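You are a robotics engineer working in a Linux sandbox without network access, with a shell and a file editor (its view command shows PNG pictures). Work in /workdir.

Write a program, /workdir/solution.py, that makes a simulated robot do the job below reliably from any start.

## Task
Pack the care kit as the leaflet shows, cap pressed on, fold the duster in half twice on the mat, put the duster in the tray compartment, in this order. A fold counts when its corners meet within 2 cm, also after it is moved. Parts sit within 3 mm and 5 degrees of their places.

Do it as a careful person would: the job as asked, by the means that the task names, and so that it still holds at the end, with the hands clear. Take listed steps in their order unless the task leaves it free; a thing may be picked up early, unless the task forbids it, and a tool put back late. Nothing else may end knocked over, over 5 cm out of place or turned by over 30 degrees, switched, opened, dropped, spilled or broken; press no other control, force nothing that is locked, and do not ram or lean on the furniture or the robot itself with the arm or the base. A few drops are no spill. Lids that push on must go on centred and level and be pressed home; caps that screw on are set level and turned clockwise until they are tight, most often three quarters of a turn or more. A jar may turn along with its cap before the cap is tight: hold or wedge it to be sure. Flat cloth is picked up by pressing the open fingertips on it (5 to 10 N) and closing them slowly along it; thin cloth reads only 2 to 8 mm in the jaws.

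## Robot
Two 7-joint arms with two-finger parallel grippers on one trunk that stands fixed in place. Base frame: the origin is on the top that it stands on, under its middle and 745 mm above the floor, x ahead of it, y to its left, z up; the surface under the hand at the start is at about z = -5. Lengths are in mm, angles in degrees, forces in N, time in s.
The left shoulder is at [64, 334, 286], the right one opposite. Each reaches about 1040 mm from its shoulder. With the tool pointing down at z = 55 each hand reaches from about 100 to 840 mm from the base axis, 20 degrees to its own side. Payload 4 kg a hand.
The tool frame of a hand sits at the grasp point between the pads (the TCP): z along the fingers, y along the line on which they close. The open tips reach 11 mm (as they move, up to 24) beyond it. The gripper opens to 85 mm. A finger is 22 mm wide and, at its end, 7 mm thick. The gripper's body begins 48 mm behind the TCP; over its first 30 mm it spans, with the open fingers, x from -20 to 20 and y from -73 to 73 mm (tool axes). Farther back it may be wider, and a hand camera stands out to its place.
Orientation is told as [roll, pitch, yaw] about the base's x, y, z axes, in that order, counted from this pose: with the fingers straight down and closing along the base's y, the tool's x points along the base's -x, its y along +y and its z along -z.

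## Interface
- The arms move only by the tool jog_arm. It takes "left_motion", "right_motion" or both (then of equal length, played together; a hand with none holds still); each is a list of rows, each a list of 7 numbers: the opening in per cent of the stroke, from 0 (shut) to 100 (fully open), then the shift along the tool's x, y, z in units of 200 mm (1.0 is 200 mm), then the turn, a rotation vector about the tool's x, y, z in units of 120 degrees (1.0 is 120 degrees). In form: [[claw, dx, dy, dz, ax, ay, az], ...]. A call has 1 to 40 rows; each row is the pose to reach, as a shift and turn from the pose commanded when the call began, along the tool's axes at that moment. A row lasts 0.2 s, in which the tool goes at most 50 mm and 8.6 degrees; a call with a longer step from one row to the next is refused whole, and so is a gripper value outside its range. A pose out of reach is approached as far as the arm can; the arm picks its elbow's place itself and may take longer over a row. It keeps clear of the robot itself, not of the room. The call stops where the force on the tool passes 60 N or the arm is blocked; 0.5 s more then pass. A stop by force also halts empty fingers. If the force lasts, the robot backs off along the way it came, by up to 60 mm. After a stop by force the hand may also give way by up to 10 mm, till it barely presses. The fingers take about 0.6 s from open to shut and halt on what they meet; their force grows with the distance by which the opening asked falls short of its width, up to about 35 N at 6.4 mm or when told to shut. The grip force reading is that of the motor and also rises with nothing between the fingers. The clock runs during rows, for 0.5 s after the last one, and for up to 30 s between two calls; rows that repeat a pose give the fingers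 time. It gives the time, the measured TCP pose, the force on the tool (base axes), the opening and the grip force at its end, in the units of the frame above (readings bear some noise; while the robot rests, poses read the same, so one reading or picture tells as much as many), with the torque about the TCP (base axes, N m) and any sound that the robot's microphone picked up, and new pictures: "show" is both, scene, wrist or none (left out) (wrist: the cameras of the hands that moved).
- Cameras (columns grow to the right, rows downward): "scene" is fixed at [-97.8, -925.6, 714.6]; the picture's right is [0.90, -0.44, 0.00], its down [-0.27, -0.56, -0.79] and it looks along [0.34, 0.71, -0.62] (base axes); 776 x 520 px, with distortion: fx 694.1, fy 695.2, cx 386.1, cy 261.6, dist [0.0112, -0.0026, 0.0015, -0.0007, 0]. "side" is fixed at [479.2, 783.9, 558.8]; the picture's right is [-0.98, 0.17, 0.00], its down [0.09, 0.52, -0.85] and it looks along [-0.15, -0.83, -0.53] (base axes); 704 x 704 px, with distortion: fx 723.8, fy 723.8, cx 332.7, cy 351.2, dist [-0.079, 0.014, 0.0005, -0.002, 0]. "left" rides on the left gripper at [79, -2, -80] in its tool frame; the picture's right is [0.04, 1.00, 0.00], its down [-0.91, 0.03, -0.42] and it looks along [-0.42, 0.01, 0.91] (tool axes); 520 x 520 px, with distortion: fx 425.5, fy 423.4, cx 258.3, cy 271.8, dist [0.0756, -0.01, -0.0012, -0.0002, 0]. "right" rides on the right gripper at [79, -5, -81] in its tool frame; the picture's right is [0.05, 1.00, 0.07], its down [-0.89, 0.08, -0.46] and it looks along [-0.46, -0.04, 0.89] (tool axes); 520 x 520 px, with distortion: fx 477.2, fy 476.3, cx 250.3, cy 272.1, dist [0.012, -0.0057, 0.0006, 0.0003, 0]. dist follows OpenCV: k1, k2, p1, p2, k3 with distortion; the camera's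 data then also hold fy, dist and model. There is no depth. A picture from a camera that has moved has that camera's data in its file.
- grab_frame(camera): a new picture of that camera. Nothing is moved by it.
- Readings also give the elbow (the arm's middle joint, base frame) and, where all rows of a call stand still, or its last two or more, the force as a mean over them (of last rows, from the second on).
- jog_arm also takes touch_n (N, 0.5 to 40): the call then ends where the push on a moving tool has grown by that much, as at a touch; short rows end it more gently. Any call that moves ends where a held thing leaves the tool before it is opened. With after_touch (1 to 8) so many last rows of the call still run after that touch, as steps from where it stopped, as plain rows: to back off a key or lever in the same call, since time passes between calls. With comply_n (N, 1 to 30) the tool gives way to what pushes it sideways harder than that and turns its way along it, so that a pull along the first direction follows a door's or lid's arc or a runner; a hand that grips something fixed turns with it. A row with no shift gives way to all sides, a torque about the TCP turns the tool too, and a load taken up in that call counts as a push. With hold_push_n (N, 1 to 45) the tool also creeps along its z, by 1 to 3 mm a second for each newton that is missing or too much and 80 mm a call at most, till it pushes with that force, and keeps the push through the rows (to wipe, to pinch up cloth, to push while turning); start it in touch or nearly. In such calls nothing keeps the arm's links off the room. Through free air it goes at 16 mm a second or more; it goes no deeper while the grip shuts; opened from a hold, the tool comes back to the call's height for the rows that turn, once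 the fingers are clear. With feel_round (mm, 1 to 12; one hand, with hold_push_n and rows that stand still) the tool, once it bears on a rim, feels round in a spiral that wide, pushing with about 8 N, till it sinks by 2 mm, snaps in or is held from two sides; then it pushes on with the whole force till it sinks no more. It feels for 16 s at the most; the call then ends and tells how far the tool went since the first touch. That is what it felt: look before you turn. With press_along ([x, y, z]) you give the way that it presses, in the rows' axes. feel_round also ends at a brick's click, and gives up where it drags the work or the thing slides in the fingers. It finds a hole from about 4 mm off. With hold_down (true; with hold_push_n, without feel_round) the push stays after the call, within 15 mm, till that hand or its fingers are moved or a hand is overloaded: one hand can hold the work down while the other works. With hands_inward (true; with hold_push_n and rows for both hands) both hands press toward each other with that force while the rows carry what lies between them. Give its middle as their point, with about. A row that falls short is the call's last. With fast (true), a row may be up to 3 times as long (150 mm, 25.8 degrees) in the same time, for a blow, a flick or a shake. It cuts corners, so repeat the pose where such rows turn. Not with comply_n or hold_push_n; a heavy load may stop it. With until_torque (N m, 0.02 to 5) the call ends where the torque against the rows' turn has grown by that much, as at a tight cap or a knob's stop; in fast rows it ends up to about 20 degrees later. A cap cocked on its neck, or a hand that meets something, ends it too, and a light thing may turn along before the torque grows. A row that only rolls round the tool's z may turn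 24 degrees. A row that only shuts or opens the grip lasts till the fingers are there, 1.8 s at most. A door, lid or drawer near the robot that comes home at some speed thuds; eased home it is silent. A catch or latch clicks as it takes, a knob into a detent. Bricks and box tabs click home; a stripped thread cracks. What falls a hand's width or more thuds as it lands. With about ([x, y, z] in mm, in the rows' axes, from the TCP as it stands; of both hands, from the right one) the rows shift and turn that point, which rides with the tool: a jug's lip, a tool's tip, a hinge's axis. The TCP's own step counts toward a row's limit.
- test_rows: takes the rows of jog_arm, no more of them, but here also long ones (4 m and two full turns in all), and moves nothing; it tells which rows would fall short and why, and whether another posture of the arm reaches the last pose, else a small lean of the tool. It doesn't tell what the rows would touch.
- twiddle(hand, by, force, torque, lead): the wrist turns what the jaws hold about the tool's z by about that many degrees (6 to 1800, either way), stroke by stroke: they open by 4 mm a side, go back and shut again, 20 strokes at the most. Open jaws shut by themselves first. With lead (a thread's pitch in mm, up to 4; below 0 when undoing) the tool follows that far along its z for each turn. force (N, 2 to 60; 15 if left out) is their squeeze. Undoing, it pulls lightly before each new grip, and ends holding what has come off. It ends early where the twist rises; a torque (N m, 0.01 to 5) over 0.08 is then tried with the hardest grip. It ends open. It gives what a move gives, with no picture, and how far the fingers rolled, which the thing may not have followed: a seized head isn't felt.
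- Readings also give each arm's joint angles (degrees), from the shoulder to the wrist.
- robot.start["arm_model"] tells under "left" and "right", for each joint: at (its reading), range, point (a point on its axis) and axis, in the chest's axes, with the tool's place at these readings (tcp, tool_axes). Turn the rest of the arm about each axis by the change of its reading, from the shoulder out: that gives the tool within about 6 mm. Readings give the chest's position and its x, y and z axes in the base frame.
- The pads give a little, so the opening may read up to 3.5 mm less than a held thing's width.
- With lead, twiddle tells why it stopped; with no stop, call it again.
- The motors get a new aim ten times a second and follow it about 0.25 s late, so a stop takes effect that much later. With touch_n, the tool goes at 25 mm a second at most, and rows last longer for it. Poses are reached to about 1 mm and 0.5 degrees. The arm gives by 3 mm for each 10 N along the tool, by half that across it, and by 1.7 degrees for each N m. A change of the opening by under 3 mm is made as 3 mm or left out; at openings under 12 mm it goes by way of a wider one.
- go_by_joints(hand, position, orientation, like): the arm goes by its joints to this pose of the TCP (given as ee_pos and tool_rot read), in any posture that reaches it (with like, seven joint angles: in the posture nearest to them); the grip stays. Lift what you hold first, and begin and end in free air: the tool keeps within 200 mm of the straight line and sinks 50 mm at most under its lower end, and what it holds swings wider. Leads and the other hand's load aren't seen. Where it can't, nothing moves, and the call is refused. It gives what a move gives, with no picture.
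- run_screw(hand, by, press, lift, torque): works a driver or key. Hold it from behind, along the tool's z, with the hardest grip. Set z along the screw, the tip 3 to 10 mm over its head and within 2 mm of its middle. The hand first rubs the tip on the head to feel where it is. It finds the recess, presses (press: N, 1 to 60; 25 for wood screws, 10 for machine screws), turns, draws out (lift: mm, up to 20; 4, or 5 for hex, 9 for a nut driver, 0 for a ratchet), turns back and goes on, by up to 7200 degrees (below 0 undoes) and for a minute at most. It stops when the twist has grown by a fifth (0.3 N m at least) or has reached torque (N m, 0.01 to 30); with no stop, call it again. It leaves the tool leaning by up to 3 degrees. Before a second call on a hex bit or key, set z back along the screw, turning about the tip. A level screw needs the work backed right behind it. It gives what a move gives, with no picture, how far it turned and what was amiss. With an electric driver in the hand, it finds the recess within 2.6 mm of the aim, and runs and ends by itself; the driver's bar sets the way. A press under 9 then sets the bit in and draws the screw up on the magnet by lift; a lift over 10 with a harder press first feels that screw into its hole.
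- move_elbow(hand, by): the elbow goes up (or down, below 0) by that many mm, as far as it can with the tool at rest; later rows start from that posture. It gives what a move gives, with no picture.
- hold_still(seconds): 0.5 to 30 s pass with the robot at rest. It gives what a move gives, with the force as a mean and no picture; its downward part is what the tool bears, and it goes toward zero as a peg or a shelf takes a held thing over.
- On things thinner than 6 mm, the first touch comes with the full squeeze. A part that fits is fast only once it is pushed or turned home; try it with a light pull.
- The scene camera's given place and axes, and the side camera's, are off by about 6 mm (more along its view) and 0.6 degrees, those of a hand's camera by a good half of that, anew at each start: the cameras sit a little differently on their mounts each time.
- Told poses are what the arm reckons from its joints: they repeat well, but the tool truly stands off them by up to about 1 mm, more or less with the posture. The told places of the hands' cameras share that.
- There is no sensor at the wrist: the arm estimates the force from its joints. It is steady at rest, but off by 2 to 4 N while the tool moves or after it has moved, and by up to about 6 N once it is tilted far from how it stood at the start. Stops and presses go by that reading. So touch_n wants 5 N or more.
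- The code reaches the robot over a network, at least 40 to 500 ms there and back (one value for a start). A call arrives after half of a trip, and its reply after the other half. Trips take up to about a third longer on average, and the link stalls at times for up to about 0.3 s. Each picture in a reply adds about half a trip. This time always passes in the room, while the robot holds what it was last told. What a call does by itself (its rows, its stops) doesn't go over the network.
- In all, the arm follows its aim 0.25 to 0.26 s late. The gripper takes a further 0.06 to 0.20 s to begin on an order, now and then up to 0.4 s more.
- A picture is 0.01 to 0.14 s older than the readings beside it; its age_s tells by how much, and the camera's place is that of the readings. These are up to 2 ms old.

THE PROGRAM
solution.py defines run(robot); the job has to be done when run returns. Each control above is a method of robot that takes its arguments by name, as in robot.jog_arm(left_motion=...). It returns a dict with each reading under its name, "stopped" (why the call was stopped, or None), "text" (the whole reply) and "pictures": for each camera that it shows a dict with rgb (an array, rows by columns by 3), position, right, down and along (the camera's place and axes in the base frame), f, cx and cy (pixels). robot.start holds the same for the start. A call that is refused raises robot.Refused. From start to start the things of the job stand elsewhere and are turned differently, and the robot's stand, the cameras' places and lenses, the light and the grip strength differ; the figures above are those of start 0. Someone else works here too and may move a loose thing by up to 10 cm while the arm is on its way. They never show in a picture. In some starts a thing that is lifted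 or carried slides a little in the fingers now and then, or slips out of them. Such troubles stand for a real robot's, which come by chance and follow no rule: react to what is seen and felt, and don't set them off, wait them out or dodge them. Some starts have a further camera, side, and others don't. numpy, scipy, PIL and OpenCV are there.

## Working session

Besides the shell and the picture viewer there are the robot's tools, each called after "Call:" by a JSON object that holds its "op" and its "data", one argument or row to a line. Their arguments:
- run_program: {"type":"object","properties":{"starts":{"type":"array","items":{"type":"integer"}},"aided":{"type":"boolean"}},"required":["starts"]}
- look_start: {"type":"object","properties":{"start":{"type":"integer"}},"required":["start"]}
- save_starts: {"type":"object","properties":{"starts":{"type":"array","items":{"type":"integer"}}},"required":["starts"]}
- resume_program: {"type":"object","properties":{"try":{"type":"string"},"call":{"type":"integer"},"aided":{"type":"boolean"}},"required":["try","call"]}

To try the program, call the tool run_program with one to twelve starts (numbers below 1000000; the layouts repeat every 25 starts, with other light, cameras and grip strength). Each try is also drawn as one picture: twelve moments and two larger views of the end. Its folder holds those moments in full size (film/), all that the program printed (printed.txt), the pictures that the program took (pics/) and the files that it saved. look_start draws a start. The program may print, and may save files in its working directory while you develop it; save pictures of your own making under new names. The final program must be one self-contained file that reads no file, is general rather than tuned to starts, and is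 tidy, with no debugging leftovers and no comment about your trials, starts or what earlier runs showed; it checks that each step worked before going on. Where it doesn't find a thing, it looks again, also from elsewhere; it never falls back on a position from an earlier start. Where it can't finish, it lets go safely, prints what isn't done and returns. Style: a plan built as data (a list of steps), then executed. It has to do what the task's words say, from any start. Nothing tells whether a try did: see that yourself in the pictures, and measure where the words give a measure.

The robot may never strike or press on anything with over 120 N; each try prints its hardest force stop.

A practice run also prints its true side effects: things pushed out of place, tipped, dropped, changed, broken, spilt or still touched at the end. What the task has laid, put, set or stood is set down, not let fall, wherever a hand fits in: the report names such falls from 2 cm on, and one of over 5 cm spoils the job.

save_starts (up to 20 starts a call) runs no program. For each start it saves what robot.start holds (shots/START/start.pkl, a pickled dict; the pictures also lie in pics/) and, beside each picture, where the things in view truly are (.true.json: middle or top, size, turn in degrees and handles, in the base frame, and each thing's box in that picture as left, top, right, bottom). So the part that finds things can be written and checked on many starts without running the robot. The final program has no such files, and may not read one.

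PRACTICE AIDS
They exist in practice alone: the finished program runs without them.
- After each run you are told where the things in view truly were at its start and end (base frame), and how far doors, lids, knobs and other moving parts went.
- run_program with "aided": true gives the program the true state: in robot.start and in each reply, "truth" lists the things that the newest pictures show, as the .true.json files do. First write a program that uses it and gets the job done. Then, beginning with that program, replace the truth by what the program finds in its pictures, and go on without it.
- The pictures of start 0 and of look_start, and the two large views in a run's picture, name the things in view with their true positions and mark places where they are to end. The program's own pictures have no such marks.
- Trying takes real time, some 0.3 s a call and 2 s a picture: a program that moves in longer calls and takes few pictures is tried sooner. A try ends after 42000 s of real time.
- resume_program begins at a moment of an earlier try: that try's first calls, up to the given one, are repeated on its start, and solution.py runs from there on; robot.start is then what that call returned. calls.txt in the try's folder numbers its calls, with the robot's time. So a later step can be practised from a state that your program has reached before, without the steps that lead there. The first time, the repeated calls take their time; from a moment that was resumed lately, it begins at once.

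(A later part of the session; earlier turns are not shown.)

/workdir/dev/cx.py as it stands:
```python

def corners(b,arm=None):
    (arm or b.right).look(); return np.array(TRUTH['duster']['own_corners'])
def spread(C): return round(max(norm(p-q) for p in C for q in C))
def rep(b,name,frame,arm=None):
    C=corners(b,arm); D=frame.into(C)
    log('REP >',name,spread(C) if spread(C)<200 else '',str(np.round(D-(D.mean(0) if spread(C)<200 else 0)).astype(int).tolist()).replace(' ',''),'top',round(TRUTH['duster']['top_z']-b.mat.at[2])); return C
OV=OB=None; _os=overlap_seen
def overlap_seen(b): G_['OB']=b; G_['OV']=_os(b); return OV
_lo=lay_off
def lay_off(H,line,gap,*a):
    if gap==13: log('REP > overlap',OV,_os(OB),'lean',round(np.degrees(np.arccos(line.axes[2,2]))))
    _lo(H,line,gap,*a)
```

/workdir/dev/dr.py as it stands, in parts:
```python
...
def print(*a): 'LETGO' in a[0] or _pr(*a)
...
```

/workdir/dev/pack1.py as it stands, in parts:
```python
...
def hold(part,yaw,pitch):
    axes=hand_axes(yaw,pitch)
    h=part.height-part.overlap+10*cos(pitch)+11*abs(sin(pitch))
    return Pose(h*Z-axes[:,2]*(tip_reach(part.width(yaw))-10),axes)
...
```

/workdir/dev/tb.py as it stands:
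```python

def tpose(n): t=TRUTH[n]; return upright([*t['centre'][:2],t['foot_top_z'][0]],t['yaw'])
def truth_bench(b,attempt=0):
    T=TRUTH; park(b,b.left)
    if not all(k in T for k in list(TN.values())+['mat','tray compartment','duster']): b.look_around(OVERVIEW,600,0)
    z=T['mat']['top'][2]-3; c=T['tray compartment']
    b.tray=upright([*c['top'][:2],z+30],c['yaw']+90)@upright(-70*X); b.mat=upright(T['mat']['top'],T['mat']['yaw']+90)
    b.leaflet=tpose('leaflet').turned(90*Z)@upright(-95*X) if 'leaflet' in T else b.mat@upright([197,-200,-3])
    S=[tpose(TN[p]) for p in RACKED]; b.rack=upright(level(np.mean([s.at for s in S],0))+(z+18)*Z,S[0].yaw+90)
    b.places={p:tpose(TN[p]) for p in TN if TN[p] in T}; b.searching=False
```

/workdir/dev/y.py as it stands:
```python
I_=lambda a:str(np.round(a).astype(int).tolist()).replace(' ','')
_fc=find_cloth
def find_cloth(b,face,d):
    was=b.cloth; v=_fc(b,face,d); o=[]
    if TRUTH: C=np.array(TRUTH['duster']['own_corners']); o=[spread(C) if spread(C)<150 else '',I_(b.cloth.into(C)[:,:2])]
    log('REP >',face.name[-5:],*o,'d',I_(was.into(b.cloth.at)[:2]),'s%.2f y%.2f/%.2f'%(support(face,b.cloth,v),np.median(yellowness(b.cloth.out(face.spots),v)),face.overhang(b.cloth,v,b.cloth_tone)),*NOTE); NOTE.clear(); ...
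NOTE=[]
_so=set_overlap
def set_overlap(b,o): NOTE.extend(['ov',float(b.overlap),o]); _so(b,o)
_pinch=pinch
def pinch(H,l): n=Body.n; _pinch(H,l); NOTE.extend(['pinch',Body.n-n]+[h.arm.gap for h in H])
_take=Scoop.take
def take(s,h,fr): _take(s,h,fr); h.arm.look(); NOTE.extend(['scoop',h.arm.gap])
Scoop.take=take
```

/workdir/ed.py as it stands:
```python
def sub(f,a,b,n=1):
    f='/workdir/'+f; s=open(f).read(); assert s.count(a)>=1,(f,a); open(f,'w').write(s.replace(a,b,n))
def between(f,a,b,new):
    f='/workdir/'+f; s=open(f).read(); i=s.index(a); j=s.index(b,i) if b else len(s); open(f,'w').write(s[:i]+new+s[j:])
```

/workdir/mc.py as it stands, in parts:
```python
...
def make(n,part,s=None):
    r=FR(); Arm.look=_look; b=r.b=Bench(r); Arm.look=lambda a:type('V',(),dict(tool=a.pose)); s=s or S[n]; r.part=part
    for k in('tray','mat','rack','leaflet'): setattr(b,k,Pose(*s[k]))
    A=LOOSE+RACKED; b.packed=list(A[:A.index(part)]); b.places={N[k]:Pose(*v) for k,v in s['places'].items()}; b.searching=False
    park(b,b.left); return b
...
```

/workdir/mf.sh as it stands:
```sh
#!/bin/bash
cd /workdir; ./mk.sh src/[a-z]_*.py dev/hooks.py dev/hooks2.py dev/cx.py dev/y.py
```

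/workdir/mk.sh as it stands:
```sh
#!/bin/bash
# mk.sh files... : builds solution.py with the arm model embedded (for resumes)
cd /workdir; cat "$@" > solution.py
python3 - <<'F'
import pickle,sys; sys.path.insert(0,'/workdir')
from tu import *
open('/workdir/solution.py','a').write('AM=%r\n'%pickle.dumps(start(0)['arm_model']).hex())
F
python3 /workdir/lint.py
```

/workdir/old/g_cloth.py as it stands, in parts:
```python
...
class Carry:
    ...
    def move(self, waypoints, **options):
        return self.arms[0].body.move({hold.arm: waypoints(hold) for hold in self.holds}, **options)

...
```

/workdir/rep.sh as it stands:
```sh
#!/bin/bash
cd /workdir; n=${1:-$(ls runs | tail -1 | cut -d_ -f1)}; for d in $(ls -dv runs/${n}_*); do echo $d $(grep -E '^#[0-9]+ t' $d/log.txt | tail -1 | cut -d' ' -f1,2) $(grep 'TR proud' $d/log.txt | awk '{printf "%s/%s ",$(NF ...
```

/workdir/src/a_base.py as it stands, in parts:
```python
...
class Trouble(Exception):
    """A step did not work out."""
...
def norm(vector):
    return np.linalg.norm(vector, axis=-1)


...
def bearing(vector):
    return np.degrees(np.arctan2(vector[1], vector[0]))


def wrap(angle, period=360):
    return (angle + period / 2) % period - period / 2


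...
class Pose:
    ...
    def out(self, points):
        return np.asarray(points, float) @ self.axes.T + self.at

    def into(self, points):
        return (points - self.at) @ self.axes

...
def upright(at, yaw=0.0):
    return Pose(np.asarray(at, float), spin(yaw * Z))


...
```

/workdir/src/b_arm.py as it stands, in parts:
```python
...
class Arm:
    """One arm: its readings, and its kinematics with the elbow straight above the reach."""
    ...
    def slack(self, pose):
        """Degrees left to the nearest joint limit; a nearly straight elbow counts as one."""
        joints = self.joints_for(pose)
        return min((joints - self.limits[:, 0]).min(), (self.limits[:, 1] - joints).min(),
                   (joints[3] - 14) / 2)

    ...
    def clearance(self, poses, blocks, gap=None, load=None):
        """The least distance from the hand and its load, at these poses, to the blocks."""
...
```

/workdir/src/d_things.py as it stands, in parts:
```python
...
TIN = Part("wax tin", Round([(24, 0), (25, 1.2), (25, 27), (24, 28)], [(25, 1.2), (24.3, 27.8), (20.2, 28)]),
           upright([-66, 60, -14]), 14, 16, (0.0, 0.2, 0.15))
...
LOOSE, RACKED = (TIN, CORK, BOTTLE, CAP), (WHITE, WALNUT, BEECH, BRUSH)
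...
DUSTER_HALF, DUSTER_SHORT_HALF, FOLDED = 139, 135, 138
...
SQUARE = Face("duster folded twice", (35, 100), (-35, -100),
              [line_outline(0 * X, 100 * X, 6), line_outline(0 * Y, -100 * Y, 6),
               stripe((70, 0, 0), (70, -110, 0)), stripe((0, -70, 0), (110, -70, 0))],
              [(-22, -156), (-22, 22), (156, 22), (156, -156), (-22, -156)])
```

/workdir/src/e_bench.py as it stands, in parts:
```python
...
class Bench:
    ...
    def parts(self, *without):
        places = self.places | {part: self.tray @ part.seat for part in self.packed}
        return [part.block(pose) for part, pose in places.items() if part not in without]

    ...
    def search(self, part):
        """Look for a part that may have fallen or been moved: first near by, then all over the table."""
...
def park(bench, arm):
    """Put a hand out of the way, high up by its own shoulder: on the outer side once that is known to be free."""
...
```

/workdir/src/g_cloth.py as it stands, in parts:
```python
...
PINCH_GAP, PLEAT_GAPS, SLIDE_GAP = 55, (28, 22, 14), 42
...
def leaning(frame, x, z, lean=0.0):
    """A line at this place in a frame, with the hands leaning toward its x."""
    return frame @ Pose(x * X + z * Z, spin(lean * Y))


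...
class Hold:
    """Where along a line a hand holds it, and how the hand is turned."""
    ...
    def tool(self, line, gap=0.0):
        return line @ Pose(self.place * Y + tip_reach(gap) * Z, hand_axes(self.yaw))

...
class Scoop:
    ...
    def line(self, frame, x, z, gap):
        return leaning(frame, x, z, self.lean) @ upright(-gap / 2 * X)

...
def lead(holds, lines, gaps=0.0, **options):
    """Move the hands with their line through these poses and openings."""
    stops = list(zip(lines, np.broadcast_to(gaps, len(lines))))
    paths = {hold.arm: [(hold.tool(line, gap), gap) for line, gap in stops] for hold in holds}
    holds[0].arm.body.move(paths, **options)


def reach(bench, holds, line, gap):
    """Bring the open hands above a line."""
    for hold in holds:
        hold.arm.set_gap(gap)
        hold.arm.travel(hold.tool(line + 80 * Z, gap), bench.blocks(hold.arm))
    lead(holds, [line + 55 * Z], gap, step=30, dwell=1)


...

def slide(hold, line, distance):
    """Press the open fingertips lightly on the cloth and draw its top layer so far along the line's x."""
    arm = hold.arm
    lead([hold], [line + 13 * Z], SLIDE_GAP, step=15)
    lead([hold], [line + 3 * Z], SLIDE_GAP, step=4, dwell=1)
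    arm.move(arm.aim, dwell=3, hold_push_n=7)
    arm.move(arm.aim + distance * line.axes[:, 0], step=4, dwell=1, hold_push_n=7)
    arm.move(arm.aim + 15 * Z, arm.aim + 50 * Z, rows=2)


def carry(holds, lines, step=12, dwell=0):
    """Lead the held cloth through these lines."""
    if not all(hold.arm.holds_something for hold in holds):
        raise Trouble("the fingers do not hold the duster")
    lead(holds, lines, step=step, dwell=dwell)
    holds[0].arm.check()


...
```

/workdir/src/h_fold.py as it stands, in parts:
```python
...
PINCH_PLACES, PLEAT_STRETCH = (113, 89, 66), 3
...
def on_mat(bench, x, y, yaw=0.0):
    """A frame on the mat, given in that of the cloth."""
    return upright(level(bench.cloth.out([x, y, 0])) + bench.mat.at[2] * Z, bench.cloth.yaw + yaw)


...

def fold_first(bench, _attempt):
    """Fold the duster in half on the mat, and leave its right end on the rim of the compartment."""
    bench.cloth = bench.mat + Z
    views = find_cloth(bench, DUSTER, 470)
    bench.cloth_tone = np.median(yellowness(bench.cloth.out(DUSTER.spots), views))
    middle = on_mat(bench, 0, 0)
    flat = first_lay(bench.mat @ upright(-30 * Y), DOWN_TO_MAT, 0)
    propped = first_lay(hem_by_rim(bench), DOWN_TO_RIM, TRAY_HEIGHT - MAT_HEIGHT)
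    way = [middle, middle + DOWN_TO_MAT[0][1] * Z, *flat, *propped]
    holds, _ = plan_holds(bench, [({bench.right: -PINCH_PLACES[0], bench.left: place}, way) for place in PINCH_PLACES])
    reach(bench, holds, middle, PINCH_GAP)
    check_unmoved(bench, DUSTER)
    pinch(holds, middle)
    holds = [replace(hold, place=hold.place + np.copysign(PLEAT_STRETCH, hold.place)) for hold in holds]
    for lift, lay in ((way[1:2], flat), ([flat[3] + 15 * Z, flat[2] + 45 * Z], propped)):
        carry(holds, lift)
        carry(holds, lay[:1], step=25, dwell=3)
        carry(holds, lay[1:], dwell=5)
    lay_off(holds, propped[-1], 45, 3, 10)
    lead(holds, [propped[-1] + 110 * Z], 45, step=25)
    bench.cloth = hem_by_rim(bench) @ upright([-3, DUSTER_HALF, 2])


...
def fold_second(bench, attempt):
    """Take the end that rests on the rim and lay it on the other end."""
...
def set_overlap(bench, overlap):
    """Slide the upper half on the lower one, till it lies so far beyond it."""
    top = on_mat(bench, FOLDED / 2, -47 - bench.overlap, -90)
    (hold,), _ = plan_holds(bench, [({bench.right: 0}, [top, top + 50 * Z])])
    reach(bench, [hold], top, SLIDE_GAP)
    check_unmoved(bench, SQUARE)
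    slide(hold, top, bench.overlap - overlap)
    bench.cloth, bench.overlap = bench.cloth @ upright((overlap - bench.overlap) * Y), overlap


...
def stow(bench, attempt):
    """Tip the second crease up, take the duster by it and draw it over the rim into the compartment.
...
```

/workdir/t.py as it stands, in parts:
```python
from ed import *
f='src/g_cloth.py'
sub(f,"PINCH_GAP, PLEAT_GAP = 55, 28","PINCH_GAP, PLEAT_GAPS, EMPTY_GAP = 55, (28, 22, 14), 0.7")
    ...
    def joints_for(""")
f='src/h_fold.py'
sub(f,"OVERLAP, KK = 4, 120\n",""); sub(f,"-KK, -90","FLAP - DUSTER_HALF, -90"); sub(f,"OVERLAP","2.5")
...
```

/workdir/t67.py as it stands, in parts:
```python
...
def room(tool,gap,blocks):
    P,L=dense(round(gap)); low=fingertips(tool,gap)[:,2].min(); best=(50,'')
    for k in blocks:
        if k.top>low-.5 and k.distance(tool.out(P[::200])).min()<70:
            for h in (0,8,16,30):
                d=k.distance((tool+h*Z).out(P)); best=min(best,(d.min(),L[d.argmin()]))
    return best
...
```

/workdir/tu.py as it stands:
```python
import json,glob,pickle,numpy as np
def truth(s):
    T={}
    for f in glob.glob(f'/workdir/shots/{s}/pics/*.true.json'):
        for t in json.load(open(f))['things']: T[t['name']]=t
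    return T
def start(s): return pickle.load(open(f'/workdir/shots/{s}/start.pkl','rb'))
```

```bash
cd /workdir && cat > t68.py <<'F'
# cloth plans with the old and the new hand model
import sys
exec(open('/workdir/t67.py').read().split('@lru_cache')[0])
import re
old=re.search(r'@lru_cache\(None\)\ndef hand_skin.*?\n\n\n',open('/workdir/old/src_122/b_arm.py').read(),re.S)[0]
NEW=hand_skin; exec(old); OLD=hand_skin
OUT=[]; _ph=plan_holds
def plan_holds(b,o):
    H,L=_ph(b,o); B=b.parts()+b.room()
    OUT.append(([i for i,x in enumerate(o) if x[1] is L and list(x[0].values())==[h.place for h in H]][0],H[0].yaw,round(min(h.arm.clearance([h.tool(l) for l in L],B,28) for h in H)))); return H,L
check_unmoved=pinch=lambda*a:0; overlap_seen=lambda b:0; yellowness=lambda*a:[1]
Arm.holds_something=property(lambda a:True)
def one(a):
    global hand_skin,find_cloth
    n,i=a; res=[]
    for hand_skin in (OLD,NEW):
        rng=np.random.default_rng(i); b=make(n,TIN); b.packed=list(LOOSE+RACKED); OUT.clear()
        def find_cloth(b,f,d): b.cloth=b.mat@upright([rng.uniform(-15,15),rng.uniform(-32,32),1],rng.uniform(-12,12))
        try: fold_first(b,0); park(b,b.left); fold_second(b,0); stow(b,0)
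        except Trouble as e: OUT.append((str(e),0,0))
        res.append(list(OUT))
    return a,res
from multiprocessing import Pool
K=sorted(S); R=Pool(2).map(one,[(K[i%len(K)],i) for i in range(2*len(K))],4)
print(len(R),len({k%25 for k in K}))
for a,(o,n) in R:
    if [x[:2] for x in o]!=[x[:2] for x in n] or min(x[2] for x in n)<7: print(a,o,n)
F
time timeout 560 python3 t68.py
```

```text
122 25
(43, 24) [('the duster is out of reach', 0, 0)] [('the duster is out of reach', 0, 0)]
(68, 48) [('the duster is out of reach', 0, 0)] [('the duster is out of reach', 0, 0)]
(93, 58) [('the duster is out of reach', 0, 0)] [('the duster is out of reach', 0, 0)]
(43, 85) [('the duster is out of reach', 0, 0)] [('the duster is out of reach', 0, 0)]
(68, 109) [('the duster is out of reach', 0, 0)] [('the duster is out of reach', 0, 0)]
real	3m0.343s
user	5m12.364s
sys	0m32.551s
```

```bash
cd /workdir && head -c 600 truth_all.txt; cat > t69.py <<'F'
exec(open('/workdir/t67.py').read().split('@lru_cache')[0])
from tu import truth
import os
for n in sorted(map(int,os.listdir('shots')),key=lambda n:(n%25,n)):
    T=truth(n); m=upright(T['mat']['top'],T['mat']['yaw']+90); C=np.array(T['duster']['own_corners'])
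    print(n,n%25,m.at,round(m.yaw),'duster',m.into(C.mean(0))[:2],round(wrap(bearing(C[3]-C[0])-m.yaw,90)),'dL',[round(norm((upright(C.mean(0),m.yaw+wrap(bearing(C[3]-C[0])-m.yaw,90)).out(p*Y)-[60,330,0])[:2])) for p in (113,89,66)],'dR',round(norm((upright(C.mean(0),m.yaw+wrap(bearing(C[3]-C[0])-m.yaw,90)).out(-113*Y)-[60,-330,0])[:2])))
_ph=plan_holds
def plan_holds(b,o):
    for pl,L in o:
        for yaw in (90,-90): print(list(pl.values()),yaw,[[int(a.slack(Hold(a,p,yaw).tool(l))) for l in L] for a,p in pl.items()])
    raise Trouble
yellowness=lambda*a:[1]
for n,i in((43,24),(68,48)):
    rng=np.random.default_rng(i); b=make(n,TIN); b.packed=list(LOOSE+RACKED)
    def find_cloth(b,f,d): b.cloth=b.mat@upright([rng.uniform(-15,15),rng.uniform(-32,32),1],rng.uniform(-12,12)); print(b.cloth.at,b.cloth.yaw)
    try: fold_first(b,0)
    except Trouble: pass
F
python3 t69.py
```

```text
== 0 ['scene', 'right', 'left', 'side'] [374.8, 30.0, 280.0] [0.0, 0.0, 0.0] [399.5, -443.3, 330.8] [-0.1, -0.1, 0.0]
   beech wax stick [396.0, -418.0, 29.0] [14.0, 14.0, 60.0] -85.0 0 [-1.0, 59.0]
   bottle cap [341.0, -558.0, 4.0] [23.0, 23.0, 17.0] 50.0 0 [-5.0, 12.0]
   cork block [263.0, -353.0, 12.0] [45.0, 30.0, 34.0] -151.0 0 [-5.0, 29.0]
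   duster [384.0, 146.0, 0.0] [[495.0, 305.0, -1.0], [222.0, 251.0, -1.0], [274.0, -15.0, -1.0], [547.0, 39.0, -1.0]] None None 12.0
   leaflet [680.0, -34.0, 128.0] [420.0, 193.0, 265.0] -85.0 0 [-5.0, 261.0]
   mat [373.0, 133.0, -2.0] [380.0, 350.0 0 [373. 133.  -2.] 5 duster [12.5 11. ] 6 dL [312, 322, 334] dR 503
25 0 [373. 133.  -2.] 5 duster [12.5 11. ] 6 dL [312, 322, 334] dR 503
50 0 [373. 133.  -2.] 5 duster [12.5 11. ] 6 dL [312, 322, 334] dR 503
75 0 [373. 133.  -2.] 5 duster [12.5 11. ] 6 dL [312, 322, 334] dR 503
100 0 [373. 133.  -2.] 5 duster [12.5 11. ] 6 dL [312, 322, 334] dR 503
125 0 [373. 133.  -2.] 5 duster [12.5 11. ] 6 dL [312, 322, 334] dR 503
150 0 [373. 133.  -2.] 5 duster [12.5 11. ] 6 dL [312, 322, 334] dR 503
175 0 [373. 133.  -2.] 5 duster [12.5 11. ] 6 dL [312, 322, 334] dR 503
200 0 [373. 133.  -2.] 5 duster [12.5 11. ] 6 dL [312, 322, 334] dR 503
225 0 [373. 133.  -2.] 5 duster [12.5 11. ] 6 dL [312, 322, 334] dR 503
1 1 [386. 184.   2.] -2 duster [-13.2  13.8] 5 dL [309, 312, 317] dR 523
26 1 [386. 184.   2.] -2 duster [-13.2  13.8] 5 dL [309, 312, 317] dR 523
2 2 [374. 205.  -2.] 0 duster [11.5 20.5] 4 dL [317, 319, 323] dR 555
3 3 [334. 184.   0.] 7 duster [ 1.8 19.2] 11 dL [239, 250, 261] dR 526
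4 4 [338. 152.  -6.] 4 duster [-10.5  25.5] 6 dL [250, 259, 269] dR 488
5 5 [346. 238.   1.] 6 duster [-12.7  22.2] 10 dL [243, 247, 253] dR 567
6 6 [375. -32.  -4.] -2 duster [-18.9 -11.4] 8 dL [386, 404, 422] dR 353
7 7 [332. 156.  -6.] 6 duster [ -6.1 -19.7] 1 dL [266, 277, 290] dR 453
8 8 [352. 205.  -3.] 4 duster [ 6.5 21.1] 12 dL [266, 273, 282] dR 555
9 9 [347. 221.  -6.] 7 duster [ 3.3 16.5] 12 dL [252, 259, 268] dR 564
10 10 [369. 222.  -1.] -2 duster [-15.5  28.7] 8 dL [285, 286, 288] dR 560
11 11 [358. 116.   2.] 4 duster [-5.3 17.9] 4 dL [288, 299, 311] dR 467
12 12 [248.  -6.   1.] 47 duster [-10.6 -34.8] 7 dL [322, 343, 362] dR 374
13 13 [346. 206.  -2.] -1 duster [ -7.1 -25.4] 11 dL [261, 270, 280] dR 499
14 14 [321. -73.  -2.] -4 duster [ -4.3 -24.9] 4 dL [404, 423, 442] dR 282
15 15 [337. 143.  -5.] 3 duster [ -2.1 -16.9] 3 dL [279, 290, 302] dR 449
16 16 [368. -30.   0.] -1 duster [ -5.7 -15.9] 10 dL [388, 407, 426] dR 364
17 17 [361. 202.   2.] 4 duster [10.6 18.6] 7 dL [288, 294, 301] dR 552
18 18 [294. 209.  -4.] 2 duster [ 14.  -14.7] 7 dL [232, 239, 248] dR 491
19 19 [366. 188.  -6.] 3 duster [-8.6 17.2] 7 dL [277, 283, 291] dR 529
20 20 [347. 197.  -7.] 6 duster [12.  33.2] 6 dL [272, 277, 284] dR 553
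21 21 [254. -17.  -2.] 45 duster [ 14.8 -29.3] 6 dL [318, 339, 361] dR 390
22 22 [322. 149.  -5.] 6 duster [12.3 32.9] 7 dL [248, 258, 269] dR 500
23 23 [343. 217.  -6.] -4 duster [10. 25.] 6 dL [291, 291, 293] dR 547
24 24 [371. 185.  -5.] -3 duster [ -0.2 -30.1] 9 dL [303, 312, 321] dR 492
[289.6 203.   -3.3] 3.4156348371622856
[-113, 113] 90 [[27, 27, 21, 22, 25, 28, 37, 35, 33, 31, 16, 17, 37, 40, 37, 36], [-2, 12, 6, 5, 5, 8, 16, 23, 28, 31, 10, 11, 25, 32, 36, 39]]
[-113, 113] -90 [[42, 37, 42, 42, 42, 41, 38, 35, 33, 31, 30, 30, 43, 40, 37, 36], [-2, 12, 6, 5, 5, 8, 16, 23, 28, 31, 10, 11, 25, 32, 36, 39]]
[-113, 89] 90 [[27, 27, 21, 22, 25, 28, 37, 35, 33, 31, 16, 17, 37, 40, 37, 36], [-2, 12, 7, 6, 6, 9, 17, 24, 29, 31, 12, 12, 26, 33, 37, 40]]
[-113, 89] -90 [[42, 37, 42, 42, 42, 41, 38, 35, 33, 31, 30, 30, 43, 40, 37, 36], [-2, 12, 7, 6, 6, 9, 17, 24, 29, 31, 12, 12, 26, 33, 37, 40]]
[-113, 66] 90 [[27, 27, 21, 22, 25, 28, 37, 35, 33, 31, 16, 17, 37, 40, 37, 36], [0, 13, 8, 7, 7, 10, 18, 25, 29, 32, 14, 14, 28, 34, 39, 41]]
[-113, 66] -90 [[42, 37, 42, 42, 42, 41, 38, 35, 33, 31, 30, 30, 43, 40, 37, 36], [0, 13, 8, 7, 7, 10, 18, 25, 29, 32, 14, 14, 28, 34, 39, 41]]
[290.6 214.9  -2.5] 1.8876332297864005
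[-113, 113] 90 [[25, 25, 21, 22, 25, 28, 37, 35, 33, 31, 16, 17, 37, 40, 37, 36], [-2, 12, 7, 5, 5, 8, 16, 23, 28, 31, 11, 11, 25, 32, 36, 39]]
[-113, 113] -90 [[41, 36, 42, 42, 42, 41, 38, 35, 33, 31, 30, 30, 43, 40, 37, 36], [-2, 12, 7, 5, 5, 8, 16, 23, 28, 31, 11, 11, 25, 32, 36, 39]]
[-113, 89] 90 [[25, 25, 21, 22, 25, 28, 37, 35, 33, 31, 16, 17, 37, 40, 37, 36], [-1, 13, 7, 6, 6, 9, 17, 24, 28, 31, 12, 12, 26, 33, 37, 40]]
[-113, 89] -90 [[41, 36, 42, 42, 42, 41, 38, 35, 33, 31, 30, 30, 43, 40, 37, 36], [-1, 13, 7, 6, 6, 9, 17, 24, 28, 31, 12, 12, 26, 33, 37, 40]]
[-113, 66] 90 [[25, 25, 21, 22, 25, 28, 37, 35, 33, 31, 16, 17, 37, 40, 37, 36], [0, 13, 9, 7, 7, 10, 18, 25, 29, 32, 14, 14, 28, 34, 39, 41]]
[-113, 66] -90 [[41, 36, 42, 42, 42, 41, 38, 35, 33, 31, 30, 30, 43, 40, 37, 36], [0, 13, 9, 7, 7, 10, 18, 25, 29, 32, 14, 14, 28, 34, 39, 41]]
```

```bash
cd /workdir && python3 - <<'F'
from ed import *
between('src/g_cloth.py','def slide(','def carry(','''def slide(holds, line, distance):
    """Press the open fingertips lightly on the cloth and draw its top layer so far along the line's x."""
    body, arms = holds[0].arm.body, [hold.arm for hold in holds]
    lead(holds, [line + 13 * Z], SLIDE_GAP, step=15)
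    lead(holds, [line + 3 * Z], SLIDE_GAP, step=4, dwell=1)
    body.move({arm: [arm.aim] for arm in arms}, dwell=3, hold_push_n=7)
    body.move({arm: [arm.aim + distance * line.axes[:, 0]] for arm in arms}, step=4, dwell=1, hold_push_n=7)
    body.move({arm: [arm.aim + 15 * Z, arm.aim + 50 * Z] for arm in arms}, rows=2)


''')
sub('src/h_fold.py','''    (hold,), _ = plan_holds(bench, [({bench.right: 0}, [top, top + 50 * Z])])
    reach(bench, [hold], top, SLIDE_GAP)
    check_unmoved(bench, SQUARE)
    slide(hold, top, bench.overlap - overlap)
''','''    holds, _ = plan_holds(bench, [({bench.right: 0}, [top, top + 50 * Z])])
    reach(bench, holds, top, SLIDE_GAP)
    check_unmoved(bench, SQUARE)
    slide(holds, top, bench.overlap - overlap)
''')
sub('src/h_fold.py','''def fold_first(bench, _attempt):''','''def draw_out(bench):
    """Draw the open duster by its far hem a little away from the robot, where the arms have more room."""
    hem = on_mat(bench, DUSTER_HALF - 33, 0)
    holds, _ = plan_holds(bench, [({bench.right: -85, bench.left: 85}, [hem, leaning(hem, 25, 50)])])
    reach(bench, holds, hem, SLIDE_GAP)
    slide(holds, hem, 25)


def fold_first(bench, _attempt):''')
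sub('src/h_fold.py','''    holds, _ = plan_holds(bench, [({bench.right: -PINCH_PLACES[0], bench.left: place}, way) for place in PINCH_PLACES])
    reach(''','''    options = [({bench.right: -PINCH_PLACES[0], bench.left: place}, way) for place in PINCH_PLACES]
    try:
        holds, _ = plan_holds(bench, options)
    except Trouble:
        draw_out(bench)
        raise
    reach(''')
open('dev/fo.py','w').write('''
_ph=plan_holds; ONCE=[1]
def plan_holds(b,o):
    if ONCE and ONCE.pop(): raise Trouble('forced')
    return _ph(b,o)
''')
F
./mk.sh src/[a-z]_*.py dev/hooks.py dev/hooks2.py dev/tb.py dev/ids.py dev/cx.py dev/x.py dev/fo.py
```

```text
(no output)
```

Call:
{"op": "run_program", "data": {
  "starts": [18,5,4],
  "aided": true
}}

```text
start 18: the program ran to its end; ended at 85 s after 34 calls; force stops 0; side effects: none; picture: runs/125_start18/film.png
truly, at the start (base frame, mm): small wax tin middle [519.0, -257.0, 7.0], turned -101.0 degrees; cork block middle [213.0, -293.0, 10.0], turned 66.0 degrees; oil bottle middle [359.0, -273.0, 35.0], turned 131.0 degrees; wax brush middle [185.0, -344.0, 42.0], turned -88.0 degrees; beech wax stick middle [335.0, -340.0, 27.0], turned -88.0 degrees; walnut wax stick middle [235.0, -343.0, 27.0], turned -88.0 degrees; white wax stick middle [285.0, -341.0, 27.0], turned -88.0 degrees; bottle cap middle [392.0, -395.0, 2.0], turned 71.0 degrees; duster middle [309.0, 195.0, -3.0], its own corners [[151.0, 307.0, -3.0], [192.0, 40.0, -3.0], [466.0, 82.0, -3.0], [425.0, 350.0, -3.0]], 99% lying open; mat top [294.0, 209.0, -4.0], turned -88.0 degrees; tray compartment top [376.0, -118.0, -1.0], turned -95.0 degrees; leaflet middle [594.0, 13.0, 126.0], turned -88.0 degrees; wooden tray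 middle [306.0, -113.0, 8.0], turned -95.0 degrees
truly, at the end (base frame, mm): small wax tin middle [519.0, -257.0, 7.0], turned -101.0 degrees; cork block middle [213.0, -293.0, 10.0], turned 66.0 degrees; oil bottle middle [359.0, -273.0, 35.0], turned 131.0 degrees; wax brush middle [185.0, -344.0, 42.0], turned -88.0 degrees; beech wax stick middle [335.0, -340.0, 27.0], turned -88.0 degrees; walnut wax stick middle [235.0, -343.0, 27.0], turned -88.0 degrees; white wax stick middle [285.0, -341.0, 27.0], turned -88.0 degrees; bottle cap middle [392.0, -395.0, 2.0], turned 71.0 degrees; duster middle [328.0, 200.0, -3.0], its own corners [[174.0, 318.0, -3.0], [211.0, 44.0, -3.0], [483.0, 86.0, -5.0], [447.0, 352.0, -3.0]], 99% lying open; mat top [294.0, 209.0, -4.0], turned -88.0 degrees; tray compartment top [376.0, -118.0, -1.0], turned -95.0 degrees; leaflet middle [594.0, 13.0, 126.0], turned -88.0 degrees; wooden tray middle [306.0, -113.0, 8.0], turned -95.0 degrees

start 5: the program ran to its end; ended at 90 s after 34 calls; force stops 0; side effects: none; picture: runs/125_start5/film.png
truly, at the start (base frame, mm): small wax tin middle [502.0, -208.0, 12.0], turned 178.0 degrees; cork block middle [349.0, -372.0, 15.0], turned -129.0 degrees; oil bottle middle [574.0, -225.0, 40.0], turned 164.0 degrees; wax brush middle [331.0, -317.0, 47.0], turned -84.0 degrees; beech wax stick middle [381.0, -312.0, 32.0], turned -84.0 degrees; walnut wax stick middle [282.0, -322.0, 32.0], turned -84.0 degrees; white wax stick middle [431.0, -306.0, 32.0], turned -84.0 degrees; bottle cap middle [258.0, -371.0, 6.0], turned 93.0 degrees; duster middle [331.0, 259.0, 2.0], its own corners [[161.0, 352.0, 1.0], [233.0, 91.0, 1.0], [501.0, 165.0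, 1.0], [429.0, 427.0, 1.0]], 99% lying open; mat top [346.0, 238.0, 1.0], turned -84.0 degrees; tray compartment top [446.0, -64.0, 4.0], turned -81.0 degrees; leaflet middle [660.0, 66.0, 131.0], turned -84.0 degrees; wooden tray middle [377.0, -75.0, 13.0], turned -81.0 degrees
truly, at the end (base frame, mm): small wax tin middle [502.0, -208.0, 12.0], turned 178.0 degrees; cork block middle [349.0, -372.0, 15.0], turned -129.0 degrees; oil bottle middle [574.0, -225.0, 40.0], turned 164.0 degrees; wax brush middle [331.0, -317.0, 47.0], turned -84.0 degrees; beech wax stick middle [381.0, -312.0, 32.0], turned -84.0 degrees; walnut wax stick middle [282.0, -322.0, 32.0], turned -84.0 degrees; white wax stick middle [431.0, -306.0, 32.0], turned -84.0 degrees; bottle cap middle [258.0, -371.0, 6.0], turned 93.0 degrees; duster middle [350.0, 265.0, 2.0], its own corners [[179.0, 360.0, 1.0], [256.0, 94.0, 1.0], [520.0, 175.0, 1.0], [446.0, 431.0, 1.0]], 98% lying open; mat top [346.0, 238.0, 1.0], turned -84.0 degrees; tray compartment top [446.0, -64.0, 4.0], turned -81.0 degrees; leaflet middle [660.0, 66.0, 131.0], turned -84.0 degrees; wooden tray middle [377.0, -75.0, 13.0], turned -81.0 degrees

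start 4: the program ran to its end; ended at 91 s after 34 calls; force stops 0; side effects: none; picture: runs/125_start4/film.png
truly, at the start (base frame, mm): small wax tin middle [421.0, -529.0, 5.0], turned 125.0 degrees; cork block middle [170.0, -346.0, 8.0], turned 2.0 degrees; oil bottle middle [520.0, -362.0, 33.0], turned 131.0 degrees; wax brush middle [351.0, -398.0, 40.0], turned -86.0 degrees; beech wax stick middle [401.0, -395.0, 25.0], turned -86.0 degrees; walnut wax stick middle [301.0, -402.0, 25.0], turned -86.0 degrees; white wax stick middle [251.0, -405.0, 25.0], turned -86.0 degrees; bottle cap middle [361.0, -294.0, -1.0], turned -158.0 degrees; duster middle [326.0, 177.0, -5.0], its own corners [[166.0, 286.0, -6.0], [212.0, 20.0, -6.0], [486.0, 67.0, -6.0], [439.0, 334.0, -6.0]], 99% lying open; mat top [338.0, 152.0, -6.0], turned -86.0 degrees; tray compartment top [425.0, -162.0, -3.0], turned -86.0 degrees; wooden tray middle [355.0, -167.0, 6.0], turned -86.0 degrees; leaflet middle [636.0, -44.0, 123.0], turned -88.0 degrees
truly, at the end (base frame, mm): small wax tin middle [421.0, -529.0, 5.0], turned 125.0 degrees; cork block middle [170.0, -346.0, 8.0], turned 2.0 degrees; oil bottle middle [520.0, -362.0, 33.0], turned 131.0 degrees; wax brush middle [351.0, -398.0, 40.0], turned -86.0 degrees; beech wax stick middle [401.0, -395.0, 25.0], turned -86.0 degrees; walnut wax stick middle [301.0, -402.0, 25.0], turned -86.0 degrees; white wax stick middle [251.0, -405.0, 25.0], turned -86.0 degrees; bottle cap middle [361.0, -294.0, -1.0], turned -158.0 degrees; duster middle [345.0, 180.0, -5.0], its own corners [[185.0, 292.0, -6.0], [235.0, 19.0, -6.0], [505.0, 71.0, -6.0], [457.0, 337.0, -6.0]], 99% lying open; mat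 top [338.0, 152.0, -6.0], turned -86.0 degrees; tray compartment top [425.0, -162.0, -3.0], turned -86.0 degrees; leaflet middle [636.0, -44.0, 123.0], turned -88.0 degrees; wooden tray middle [355.0, -167.0, 6.0], turned -86.0 degrees
```

```bash
cd /workdir && echo "PLAN=[replace(s,attempts=2) for s in PLAN]" >> dev/fo.py && ./mk.sh src/[a-z]_*.py dev/hooks.py dev/hooks2.py dev/tb.py dev/ids.py dev/cx.py dev/x.py dev/fo.py
```

```text
(no output)
```

Call:
{"op": "run_program", "data": {
  "starts": [18,5,4],
  "aided": true
}}

```text
start 18: the program ran to its end; ended at 306 s after 130 calls; force stops 0; side effects: none; picture: runs/126_start18/film.png
truly, at the start (base frame, mm): small wax tin middle [519.0, -257.0, 7.0], turned -101.0 degrees; cork block middle [213.0, -293.0, 10.0], turned 66.0 degrees; oil bottle middle [359.0, -273.0, 35.0], turned 131.0 degrees; wax brush middle [185.0, -344.0, 42.0], turned -88.0 degrees; beech wax stick middle [335.0, -340.0, 27.0], turned -88.0 degrees; walnut wax stick middle [235.0, -343.0, 27.0], turned -88.0 degrees; white wax stick middle [285.0, -341.0, 27.0], turned -88.0 degrees; bottle cap middle [392.0, -395.0, 2.0], turned 71.0 degrees; duster middle [309.0, 195.0, -3.0], its own corners [[151.0, 307.0, -3.0], [192.0, 40.0, -3.0], [466.0, 82.0, -3.0], [425.0, 350.0, -3.0]], 99% lying open; mat top [294.0, 209.0, -4.0], turned -88.0 degrees; tray compartment top [376.0, -118.0, -1.0], turned -95.0 degrees; leaflet middle [594.0, 13.0, 126.0], turned -88.0 degrees; wooden tray middle [306.0, -113.0, 8.0], turned -95.0 degrees
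truly, at the end (base frame, mm): small wax tin middle [519.0, -257.0, 7.0], turned -101.0 degrees; cork block middle [213.0, -293.0, 10.0], turned 66.0 degrees; oil bottle middle [359.0, -273.0, 35.0], turned 131.0 degrees; wax brush middle [185.0, -344.0, 42.0], turned -88.0 degrees; beech wax stick middle [335.0, -340.0, 27.0], turned -88.0 degrees; walnut wax stick middle [235.0, -343.0, 27.0], turned -88.0 degrees; white wax stick middle [285.0, -341.0, 27.0], turned -88.0 degrees; bottle cap middle [392.0, -395.0, 2.0], turned 71.0 degrees; duster middle [376.0, -111.0, 2.0], its own corners [[318.0, -38.0, 1.0], [316.0, -38.0, 2.0], [316.0, -38.0, 3.0], [320.0, -45.0, 0.0]], 27% lying open; mat top [294.0, 209.0, -4.0], turned -88.0 degrees; tray compartment top [376.0, -118.0, -1.0], turned -95.0 degrees; wooden tray middle [306.0, -113.0, 8.0], turned -95.0 degrees; leaflet middle [594.0, 13.0, 126.0], turned -88.0 degrees

start 5: the program ran to its end; ended at 308 s after 128 calls; force stops 0; side effects: none; picture: runs/126_start5/film.png
truly, at the start (base frame, mm): small wax tin middle [502.0, -208.0, 12.0], turned 178.0 degrees; cork block middle [349.0, -372.0, 15.0], turned -129.0 degrees; oil bottle middle [574.0, -225.0, 40.0], turned 164.0 degrees; wax brush middle [331.0, -317.0, 47.0], turned -84.0 degrees; beech wax stick middle [381.0, -312.0, 32.0], turned -84.0 degrees; walnut wax stick middle [282.0, -322.0, 32.0], turned -84.0 degrees; white wax stick middle [431.0, -306.0, 32.0], turned -84.0 degrees; bottle cap middle [258.0, -371.0, 6.0], turned 93.0 degrees; duster middle [331.0, 259.0, 2.0], its own corners [[161.0, 352.0, 1.0], [233.0, 91.0, 1.0], [501.0, 165.0, 1.0], [429.0, 427.0, 1.0]], 99% lying open; mat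 top [346.0, 238.0, 1.0], turned -84.0 degrees; tray compartment top [446.0, -64.0, 4.0], turned -81.0 degrees; leaflet middle [660.0, 66.0, 131.0], turned -84.0 degrees; wooden tray middle [377.0, -75.0, 13.0], turned -81.0 degrees
truly, at the end (base frame, mm): small wax tin middle [502.0, -208.0, 12.0], turned 178.0 degrees; cork block middle [349.0, -372.0, 15.0], turned -129.0 degrees; oil bottle middle [574.0, -225.0, 40.0], turned 164.0 degrees; wax brush middle [331.0, -317.0, 47.0], turned -84.0 degrees; beech wax stick middle [381.0, -312.0, 32.0], turned -84.0 degrees; walnut wax stick middle [282.0, -322.0, 32.0], turned -84.0 degrees; white wax stick middle [431.0, -306.0, 32.0], turned -84.0 degrees; bottle cap middle [258.0, -371.0, 6.0], turned 93.0 degrees; duster middle [446.0, -58.0, 7.0], its own corners [[376.0, -1.0, 5.0], [374.0, 3.0, 6.0], [374.0, 2.0, 8.0], [376.0, -5.0, 4.0]], 26% lying open; mat top [346.0, 238.0, 1.0], turned -84.0 degrees; tray compartment top [446.0, -64.0, 4.0], turned -81.0 degrees; wooden tray middle [377.0, -75.0, 13.0], turned -81.0 degrees; leaflet middle [660.0, 66.0, 131.0], turned -84.0 degrees

start 4: the program ran to its end; ended at 319 s after 128 calls; force stops 0; side effects: none; picture: runs/126_start4/film.png
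truly, at the start (base frame, mm): small wax tin middle [421.0, -529.0, 5.0], turned 125.0 degrees; cork block middle [170.0, -346.0, 8.0], turned 2.0 degrees; oil bottle middle [520.0, -362.0, 33.0], turned 131.0 degrees; wax brush middle [351.0, -398.0, 40.0], turned -86.0 degrees; beech wax stick middle [401.0, -395.0, 25.0], turned -86.0 degrees; walnut wax stick middle [301.0, -402.0, 25.0], turned -86.0 degrees; white wax stick middle [251.0, -405.0, 25.0], turned -86.0 degrees; bottle cap middle [361.0, -294.0, -1.0], turned -158.0 degrees; duster middle [326.0, 177.0, -5.0], its own corners [[166.0, 286.0, -6.0], [212.0, 20.0, -6.0], [486.0, 67.0, -6.0], [439.0, 334.0, -6.0]], 99% lying open; mat top [338.0, 152.0, -6.0], turned -86.0 degrees; tray compartment top [425.0, -162.0, -3.0], turned -86.0 degrees; wooden tray middle [355.0, -167.0, 6.0], turned -86.0 degrees; leaflet middle [636.0, -44.0, 123.0], turned -88.0 degrees
truly, at the end (base frame, mm): small wax tin middle [421.0, -529.0, 5.0], turned 125.0 degrees; cork block middle [170.0, -346.0, 8.0], turned 2.0 degrees; oil bottle middle [520.0, -362.0, 33.0], turned 131.0 degrees; wax brush middle [351.0, -398.0, 40.0], turned -86.0 degrees; beech wax stick middle [401.0, -395.0, 25.0], turned -86.0 degrees; walnut wax stick middle [301.0, -402.0, 25.0], turned -86.0 degrees; white wax stick middle [251.0, -405.0, 25.0], turned -86.0 degrees; bottle cap middle [361.0, -294.0, -1.0], turned -158.0 degrees; duster middle [421.0, -155.0, 0.0], its own corners [[353.0, -90.0, -2.0], [353.0, -90.0, -1.0], [353.0, -91.0, 0.0], [354.0, -102.0, -3.0]], 26% lying open; mat top [338.0, 152.0, -6.0], turned -86.0 degrees; tray compartment top [425.0, -162.0, -3.0], turned -86.0 degrees; wooden tray middle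 [355.0, -167.0, 6.0], turned -86.0 degrees; leaflet middle [636.0, -44.0, 123.0], turned -88.0 degrees
```

```bash
cd /workdir && ./rep.sh 126
```

```text
runs/126_start4 #127 t318.9
> tray [-1.0, -0.8, 0.2]
> V
> uster  [[-140,136],[-140,-134],[138,-135],[137,137]] d [-9,25] s0.63 c1.00 f0.00
!! fold the duster in half: forced
> uster  [[-140,137],[-136,-141],[141,-133],[135,136]] d [11,27] s0.64 c1.00 f0.00
> pinch um0.46/63 (-113, 2.0) (113, 2.0)
>  once  [[1,0],[0,-268],[3,-269],[2,0]] d [-2,-3] s0.72 c1.00 f0.00
> scoop um0.82/104 2.3
> overlap -3.7 0.6 lean 25
> twice 4 [[0,0],[1,-1],[1,-2],[1,0]] d [1,0] s0.76 c1.00 f0.00
> scoop um0.72/66 2.6
> twice 12 [[3,1],[3,1],[3,0],[4,-11]] d [0,7] s0.53 c1.00 f0.00
runs/126_start5 #127 t307.4
> tray [0.4, 1.1, -0.2]
> V
> uster  [[-140,135],[-142,-136],[136,-137],[138,134]] d [-11,24] s0.60 c1.00 f0.00
!! fold the duster in half: forced
> uster  [[-139,138],[-138,-140],[138,-135],[137,133]] d [8,28] s0.53 c1.00 f0.00
> pinch um0.69/56 (-113, 1.9) (113, 1.9)
>  once  [[1,-1],[-2,-269],[0,-270],[2,-2]] d [-1,-3] s0.65 c1.00 f0.00
> scoop um0.80/104 1.9
> overlap 5.5 5.2 lean 5
> twice 6 [[1,-5],[1,-1],[1,-4],[2,-6]] d [0,4] s0.70 c1.00 f0.00
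> scoop um0.38/66 4.8
> twice 8 [[4,-5],[3,-1],[3,-2],[4,-9]] d [6,8] s0.55 c1.00 f0.00
runs/126_start18 #129 t305.5
> tray [-0.6, -1.0, 1.0]
> V
> uster  [[-140,135],[-140,-135],[137,-135],[137,136]] d [15,-15] s0.62 c1.00 f0.00
!! fold the duster in half: forced
> uster  [[-136,139],[-139,-137],[137,-135],[136,134]] d [36,-11] s0.64 c1.00 f0.00
> pinch um0.64/67 (-113, 2.0) (113, 2.3)
>  once  [[0,1],[1,-268],[3,-269],[7,0]] d [2,0] s0.67 c1.00 f0.00
> scoop um0.76/104 2.0
> overlap -4.2 -0.1 lean 15
> twice 8 [[0,0],[0,-5],[0,-6],[7,-1]] d [1,1] s0.60 c1.00 f0.00
> scoop um0.40/66 4.1
> twice 9 [[4,-2],[2,-2],[2,-2],[7,-9]] d [1,9] s0.59 c1.00 f0.00
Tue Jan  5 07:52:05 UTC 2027
```

```bash
cd /workdir && ./mf.sh
```

```text
(no output)
```

Call:
{"op": "run_program", "data": {
  "starts": [508,533,558],
  "aided": true
}}

```text
start 508: the program ran to its end; ended at 1006 s after 547 calls; force stops 0; side effects: none; picture: runs/127_start508/film.png
truly, at the start (base frame, mm): small wax tin middle [415.0, -442.0, 8.0], turned 125.0 degrees; cork block middle [124.0, -414.0, 11.0], turned -153.0 degrees; oil bottle middle [373.0, -249.0, 36.0], turned -129.0 degrees; wax brush middle [315.0, -349.0, 43.0], turned -86.0 degrees; beech wax stick middle [365.0, -346.0, 28.0], turned -86.0 degrees; walnut wax stick middle [265.0, -352.0, 28.0], turned -86.0 degrees; white wax stick middle [414.0, -342.0, 28.0], turned -86.0 degrees; bottle cap middle [658.0, -276.0, 3.0], turned -31.0 degrees; duster middle [357.0, 227.0, -2.0], its own corners [[186.0, 318.0, -2.0], [261.0, 58.0, -2.0], [528.0, 135.0, -2.0], [453.0, 395.0, -2.0]], 99% lying open; mat top [352.0, 205.0, -3.0], turned -86.0 degrees; tray compartment top [445.0, -99.0, 0.0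], turned -85.0 degrees; leaflet middle [659.0, 20.0, 127.0], turned -86.0 degrees; wooden tray middle [375.0, -105.0, 9.0], turned -85.0 degrees
truly, at the end (base frame, mm): small wax tin middle [305.0, -50.0, 24.0], turned -169.0 degrees; cork block middle [320.0, -112.0, 23.0], turned 95.0 degrees; oil bottle middle [321.0, -176.0, 42.0], turned -84.0 degrees; wax brush middle [240.0, -47.0, 45.0], turned -24.0 degrees; beech wax stick middle [243.0, -93.0, 30.0], turned -24.0 degrees; walnut wax stick middle [248.0, -138.0, 30.0], turned -35.0 degrees; white wax stick middle [252.0, -184.0, 30.0], turned -45.0 degrees; bottle cap middle [321.0, -175.0, 82.0], turned -8.0 degrees; duster middle [444.0, -89.0, 3.0], its own corners [[379.0, -24.0, 1.0], [377.0, -23.0, 2.0], [377.0, -23.0, 3.0], [378.0, -32.0, 1.0]], 27% lying open; mat top [352.0, 205.0, -3.0], turned -86.0 degrees; tray compartment top [445.0, -99.0, 0.0], turned -85.0 degrees

start 533: the program ran to its end; ended at 1111 s after 584 calls; force stops 0; side effects: none; picture: runs/127_start533/film.png
truly, at the start (base frame, mm): small wax tin middle [415.0, -442.0, 8.0], turned 125.0 degrees; cork block middle [124.0, -414.0, 11.0], turned -153.0 degrees; oil bottle middle [373.0, -249.0, 36.0], turned -129.0 degrees; wax brush middle [315.0, -349.0, 43.0], turned -86.0 degrees; beech wax stick middle [365.0, -346.0, 28.0], turned -86.0 degrees; walnut wax stick middle [265.0, -352.0, 28.0], turned -86.0 degrees; white wax stick middle [414.0, -342.0, 28.0], turned -86.0 degrees; bottle cap middle [658.0, -276.0, 3.0], turned -31.0 degrees; duster middle [357.0, 227.0, -2.0], its own corners [[186.0, 318.0, -2.0], [261.0, 58.0, -2.0], [528.0, 135.0, -2.0], [453.0, 395.0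, -2.0]], 99% lying open; mat top [352.0, 205.0, -3.0], turned -86.0 degrees; tray compartment top [445.0, -99.0, 0.0], turned -85.0 degrees; leaflet middle [659.0, 20.0, 127.0], turned -86.0 degrees; wooden tray middle [375.0, -105.0, 9.0], turned -85.0 degrees
truly, at the end (base frame, mm): small wax tin middle [304.0, -50.0, 24.0], turned -169.0 degrees; cork block middle [320.0, -112.0, 23.0], turned 95.0 degrees; oil bottle middle [322.0, -176.0, 42.0], turned -87.0 degrees; wax brush middle [239.0, -47.0, 45.0], turned -24.0 degrees; beech wax stick middle [244.0, -93.0, 30.0], turned -24.0 degrees; walnut wax stick middle [248.0, -139.0, 30.0], turned -35.0 degrees; white wax stick middle [252.0, -184.0, 30.0], turned -45.0 degrees; bottle cap middle [322.0, -176.0, 81.0], turned -42.0 degrees; duster middle [443.0, -91.0, 3.0], its own corners [[377.0, -29.0, 2.0], [375.0, -26.0, 3.0], [377.0, -25.0, 3.0], [377.0, -33.0, 1.0]], 27% lying open; mat top [352.0, 205.0, -3.0], turned -86.0 degrees; tray compartment top [445.0, -99.0, 0.0], turned -85.0 degrees

start 558: the program ran to its end; ended at 1956 s after 895 calls; force stops 0; side effects: ck cap on the floor; picture: runs/127_start558/film.png
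truly, at the start (base frame, mm): small wax tin middle [415.0, -442.0, 8.0], turned 125.0 degrees; cork block middle [124.0, -414.0, 11.0], turned -153.0 degrees; oil bottle middle [373.0, -249.0, 36.0], turned -129.0 degrees; wax brush middle [315.0, -349.0, 43.0], turned -86.0 degrees; beech wax stick middle [365.0, -346.0, 28.0], turned -86.0 degrees; walnut wax stick middle [265.0, -352.0, 28.0], turned -86.0 degrees; white wax stick middle [414.0, -342.0, 28.0], turned -86.0 degrees; bottle cap middle [658.0, -276.0, 3.0], turned -31.0 degrees; duster middle [357.0, 227.0, -2.0], its own corners [[186.0, 318.0, -2.0], [261.0, 58.0, -2.0], [528.0, 135.0, -2.0], [453.0, 395.0, -2.0]], 99% lying open; mat top [352.0, 205.0, -3.0], turned -86.0 degrees; tray compartment top [445.0, -99.0, 0.0], turned -85.0 degrees; leaflet middle [659.0, 20.0, 127.0], turned -86.0 degrees; wooden tray middle [375.0, -105.0, 9.0], turned -85.0 degrees
truly, at the end (base frame, mm): small wax tin middle [305.0, -50.0, 24.0], turned -169.0 degrees; cork block middle [320.0, -112.0, 23.0], turned 94.0 degrees; oil bottle middle [321.0, -175.0, 42.0], turned -84.0 degrees; wax brush middle [315.0, -349.0, 43.0], turned -86.0 degrees; beech wax stick middle [365.0, -346.0, 28.0], turned -86.0 degrees; walnut wax stick middle [265.0, -352.0, 28.0], turned -86.0 degrees; white wax stick middle [414.0, -342.0, 28.0], turned -86.0 degrees; bottle cap middle [552.0, -317.0, -734.0], turned -143.0 degrees; duster middle [357.0, 227.0, -2.0], its own corners [[186.0, 318.0, -2.0], [261.0, 58.0, -2.0], [528.0, 135.0, -2.0], [453.0, 395.0, -2.0]], 99% lying open; mat top [352.0, 205.0, -3.0], turned -86.0 degrees; tray compartment top [445.0, -99.0, 0.0], turned -85.0 degrees
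```

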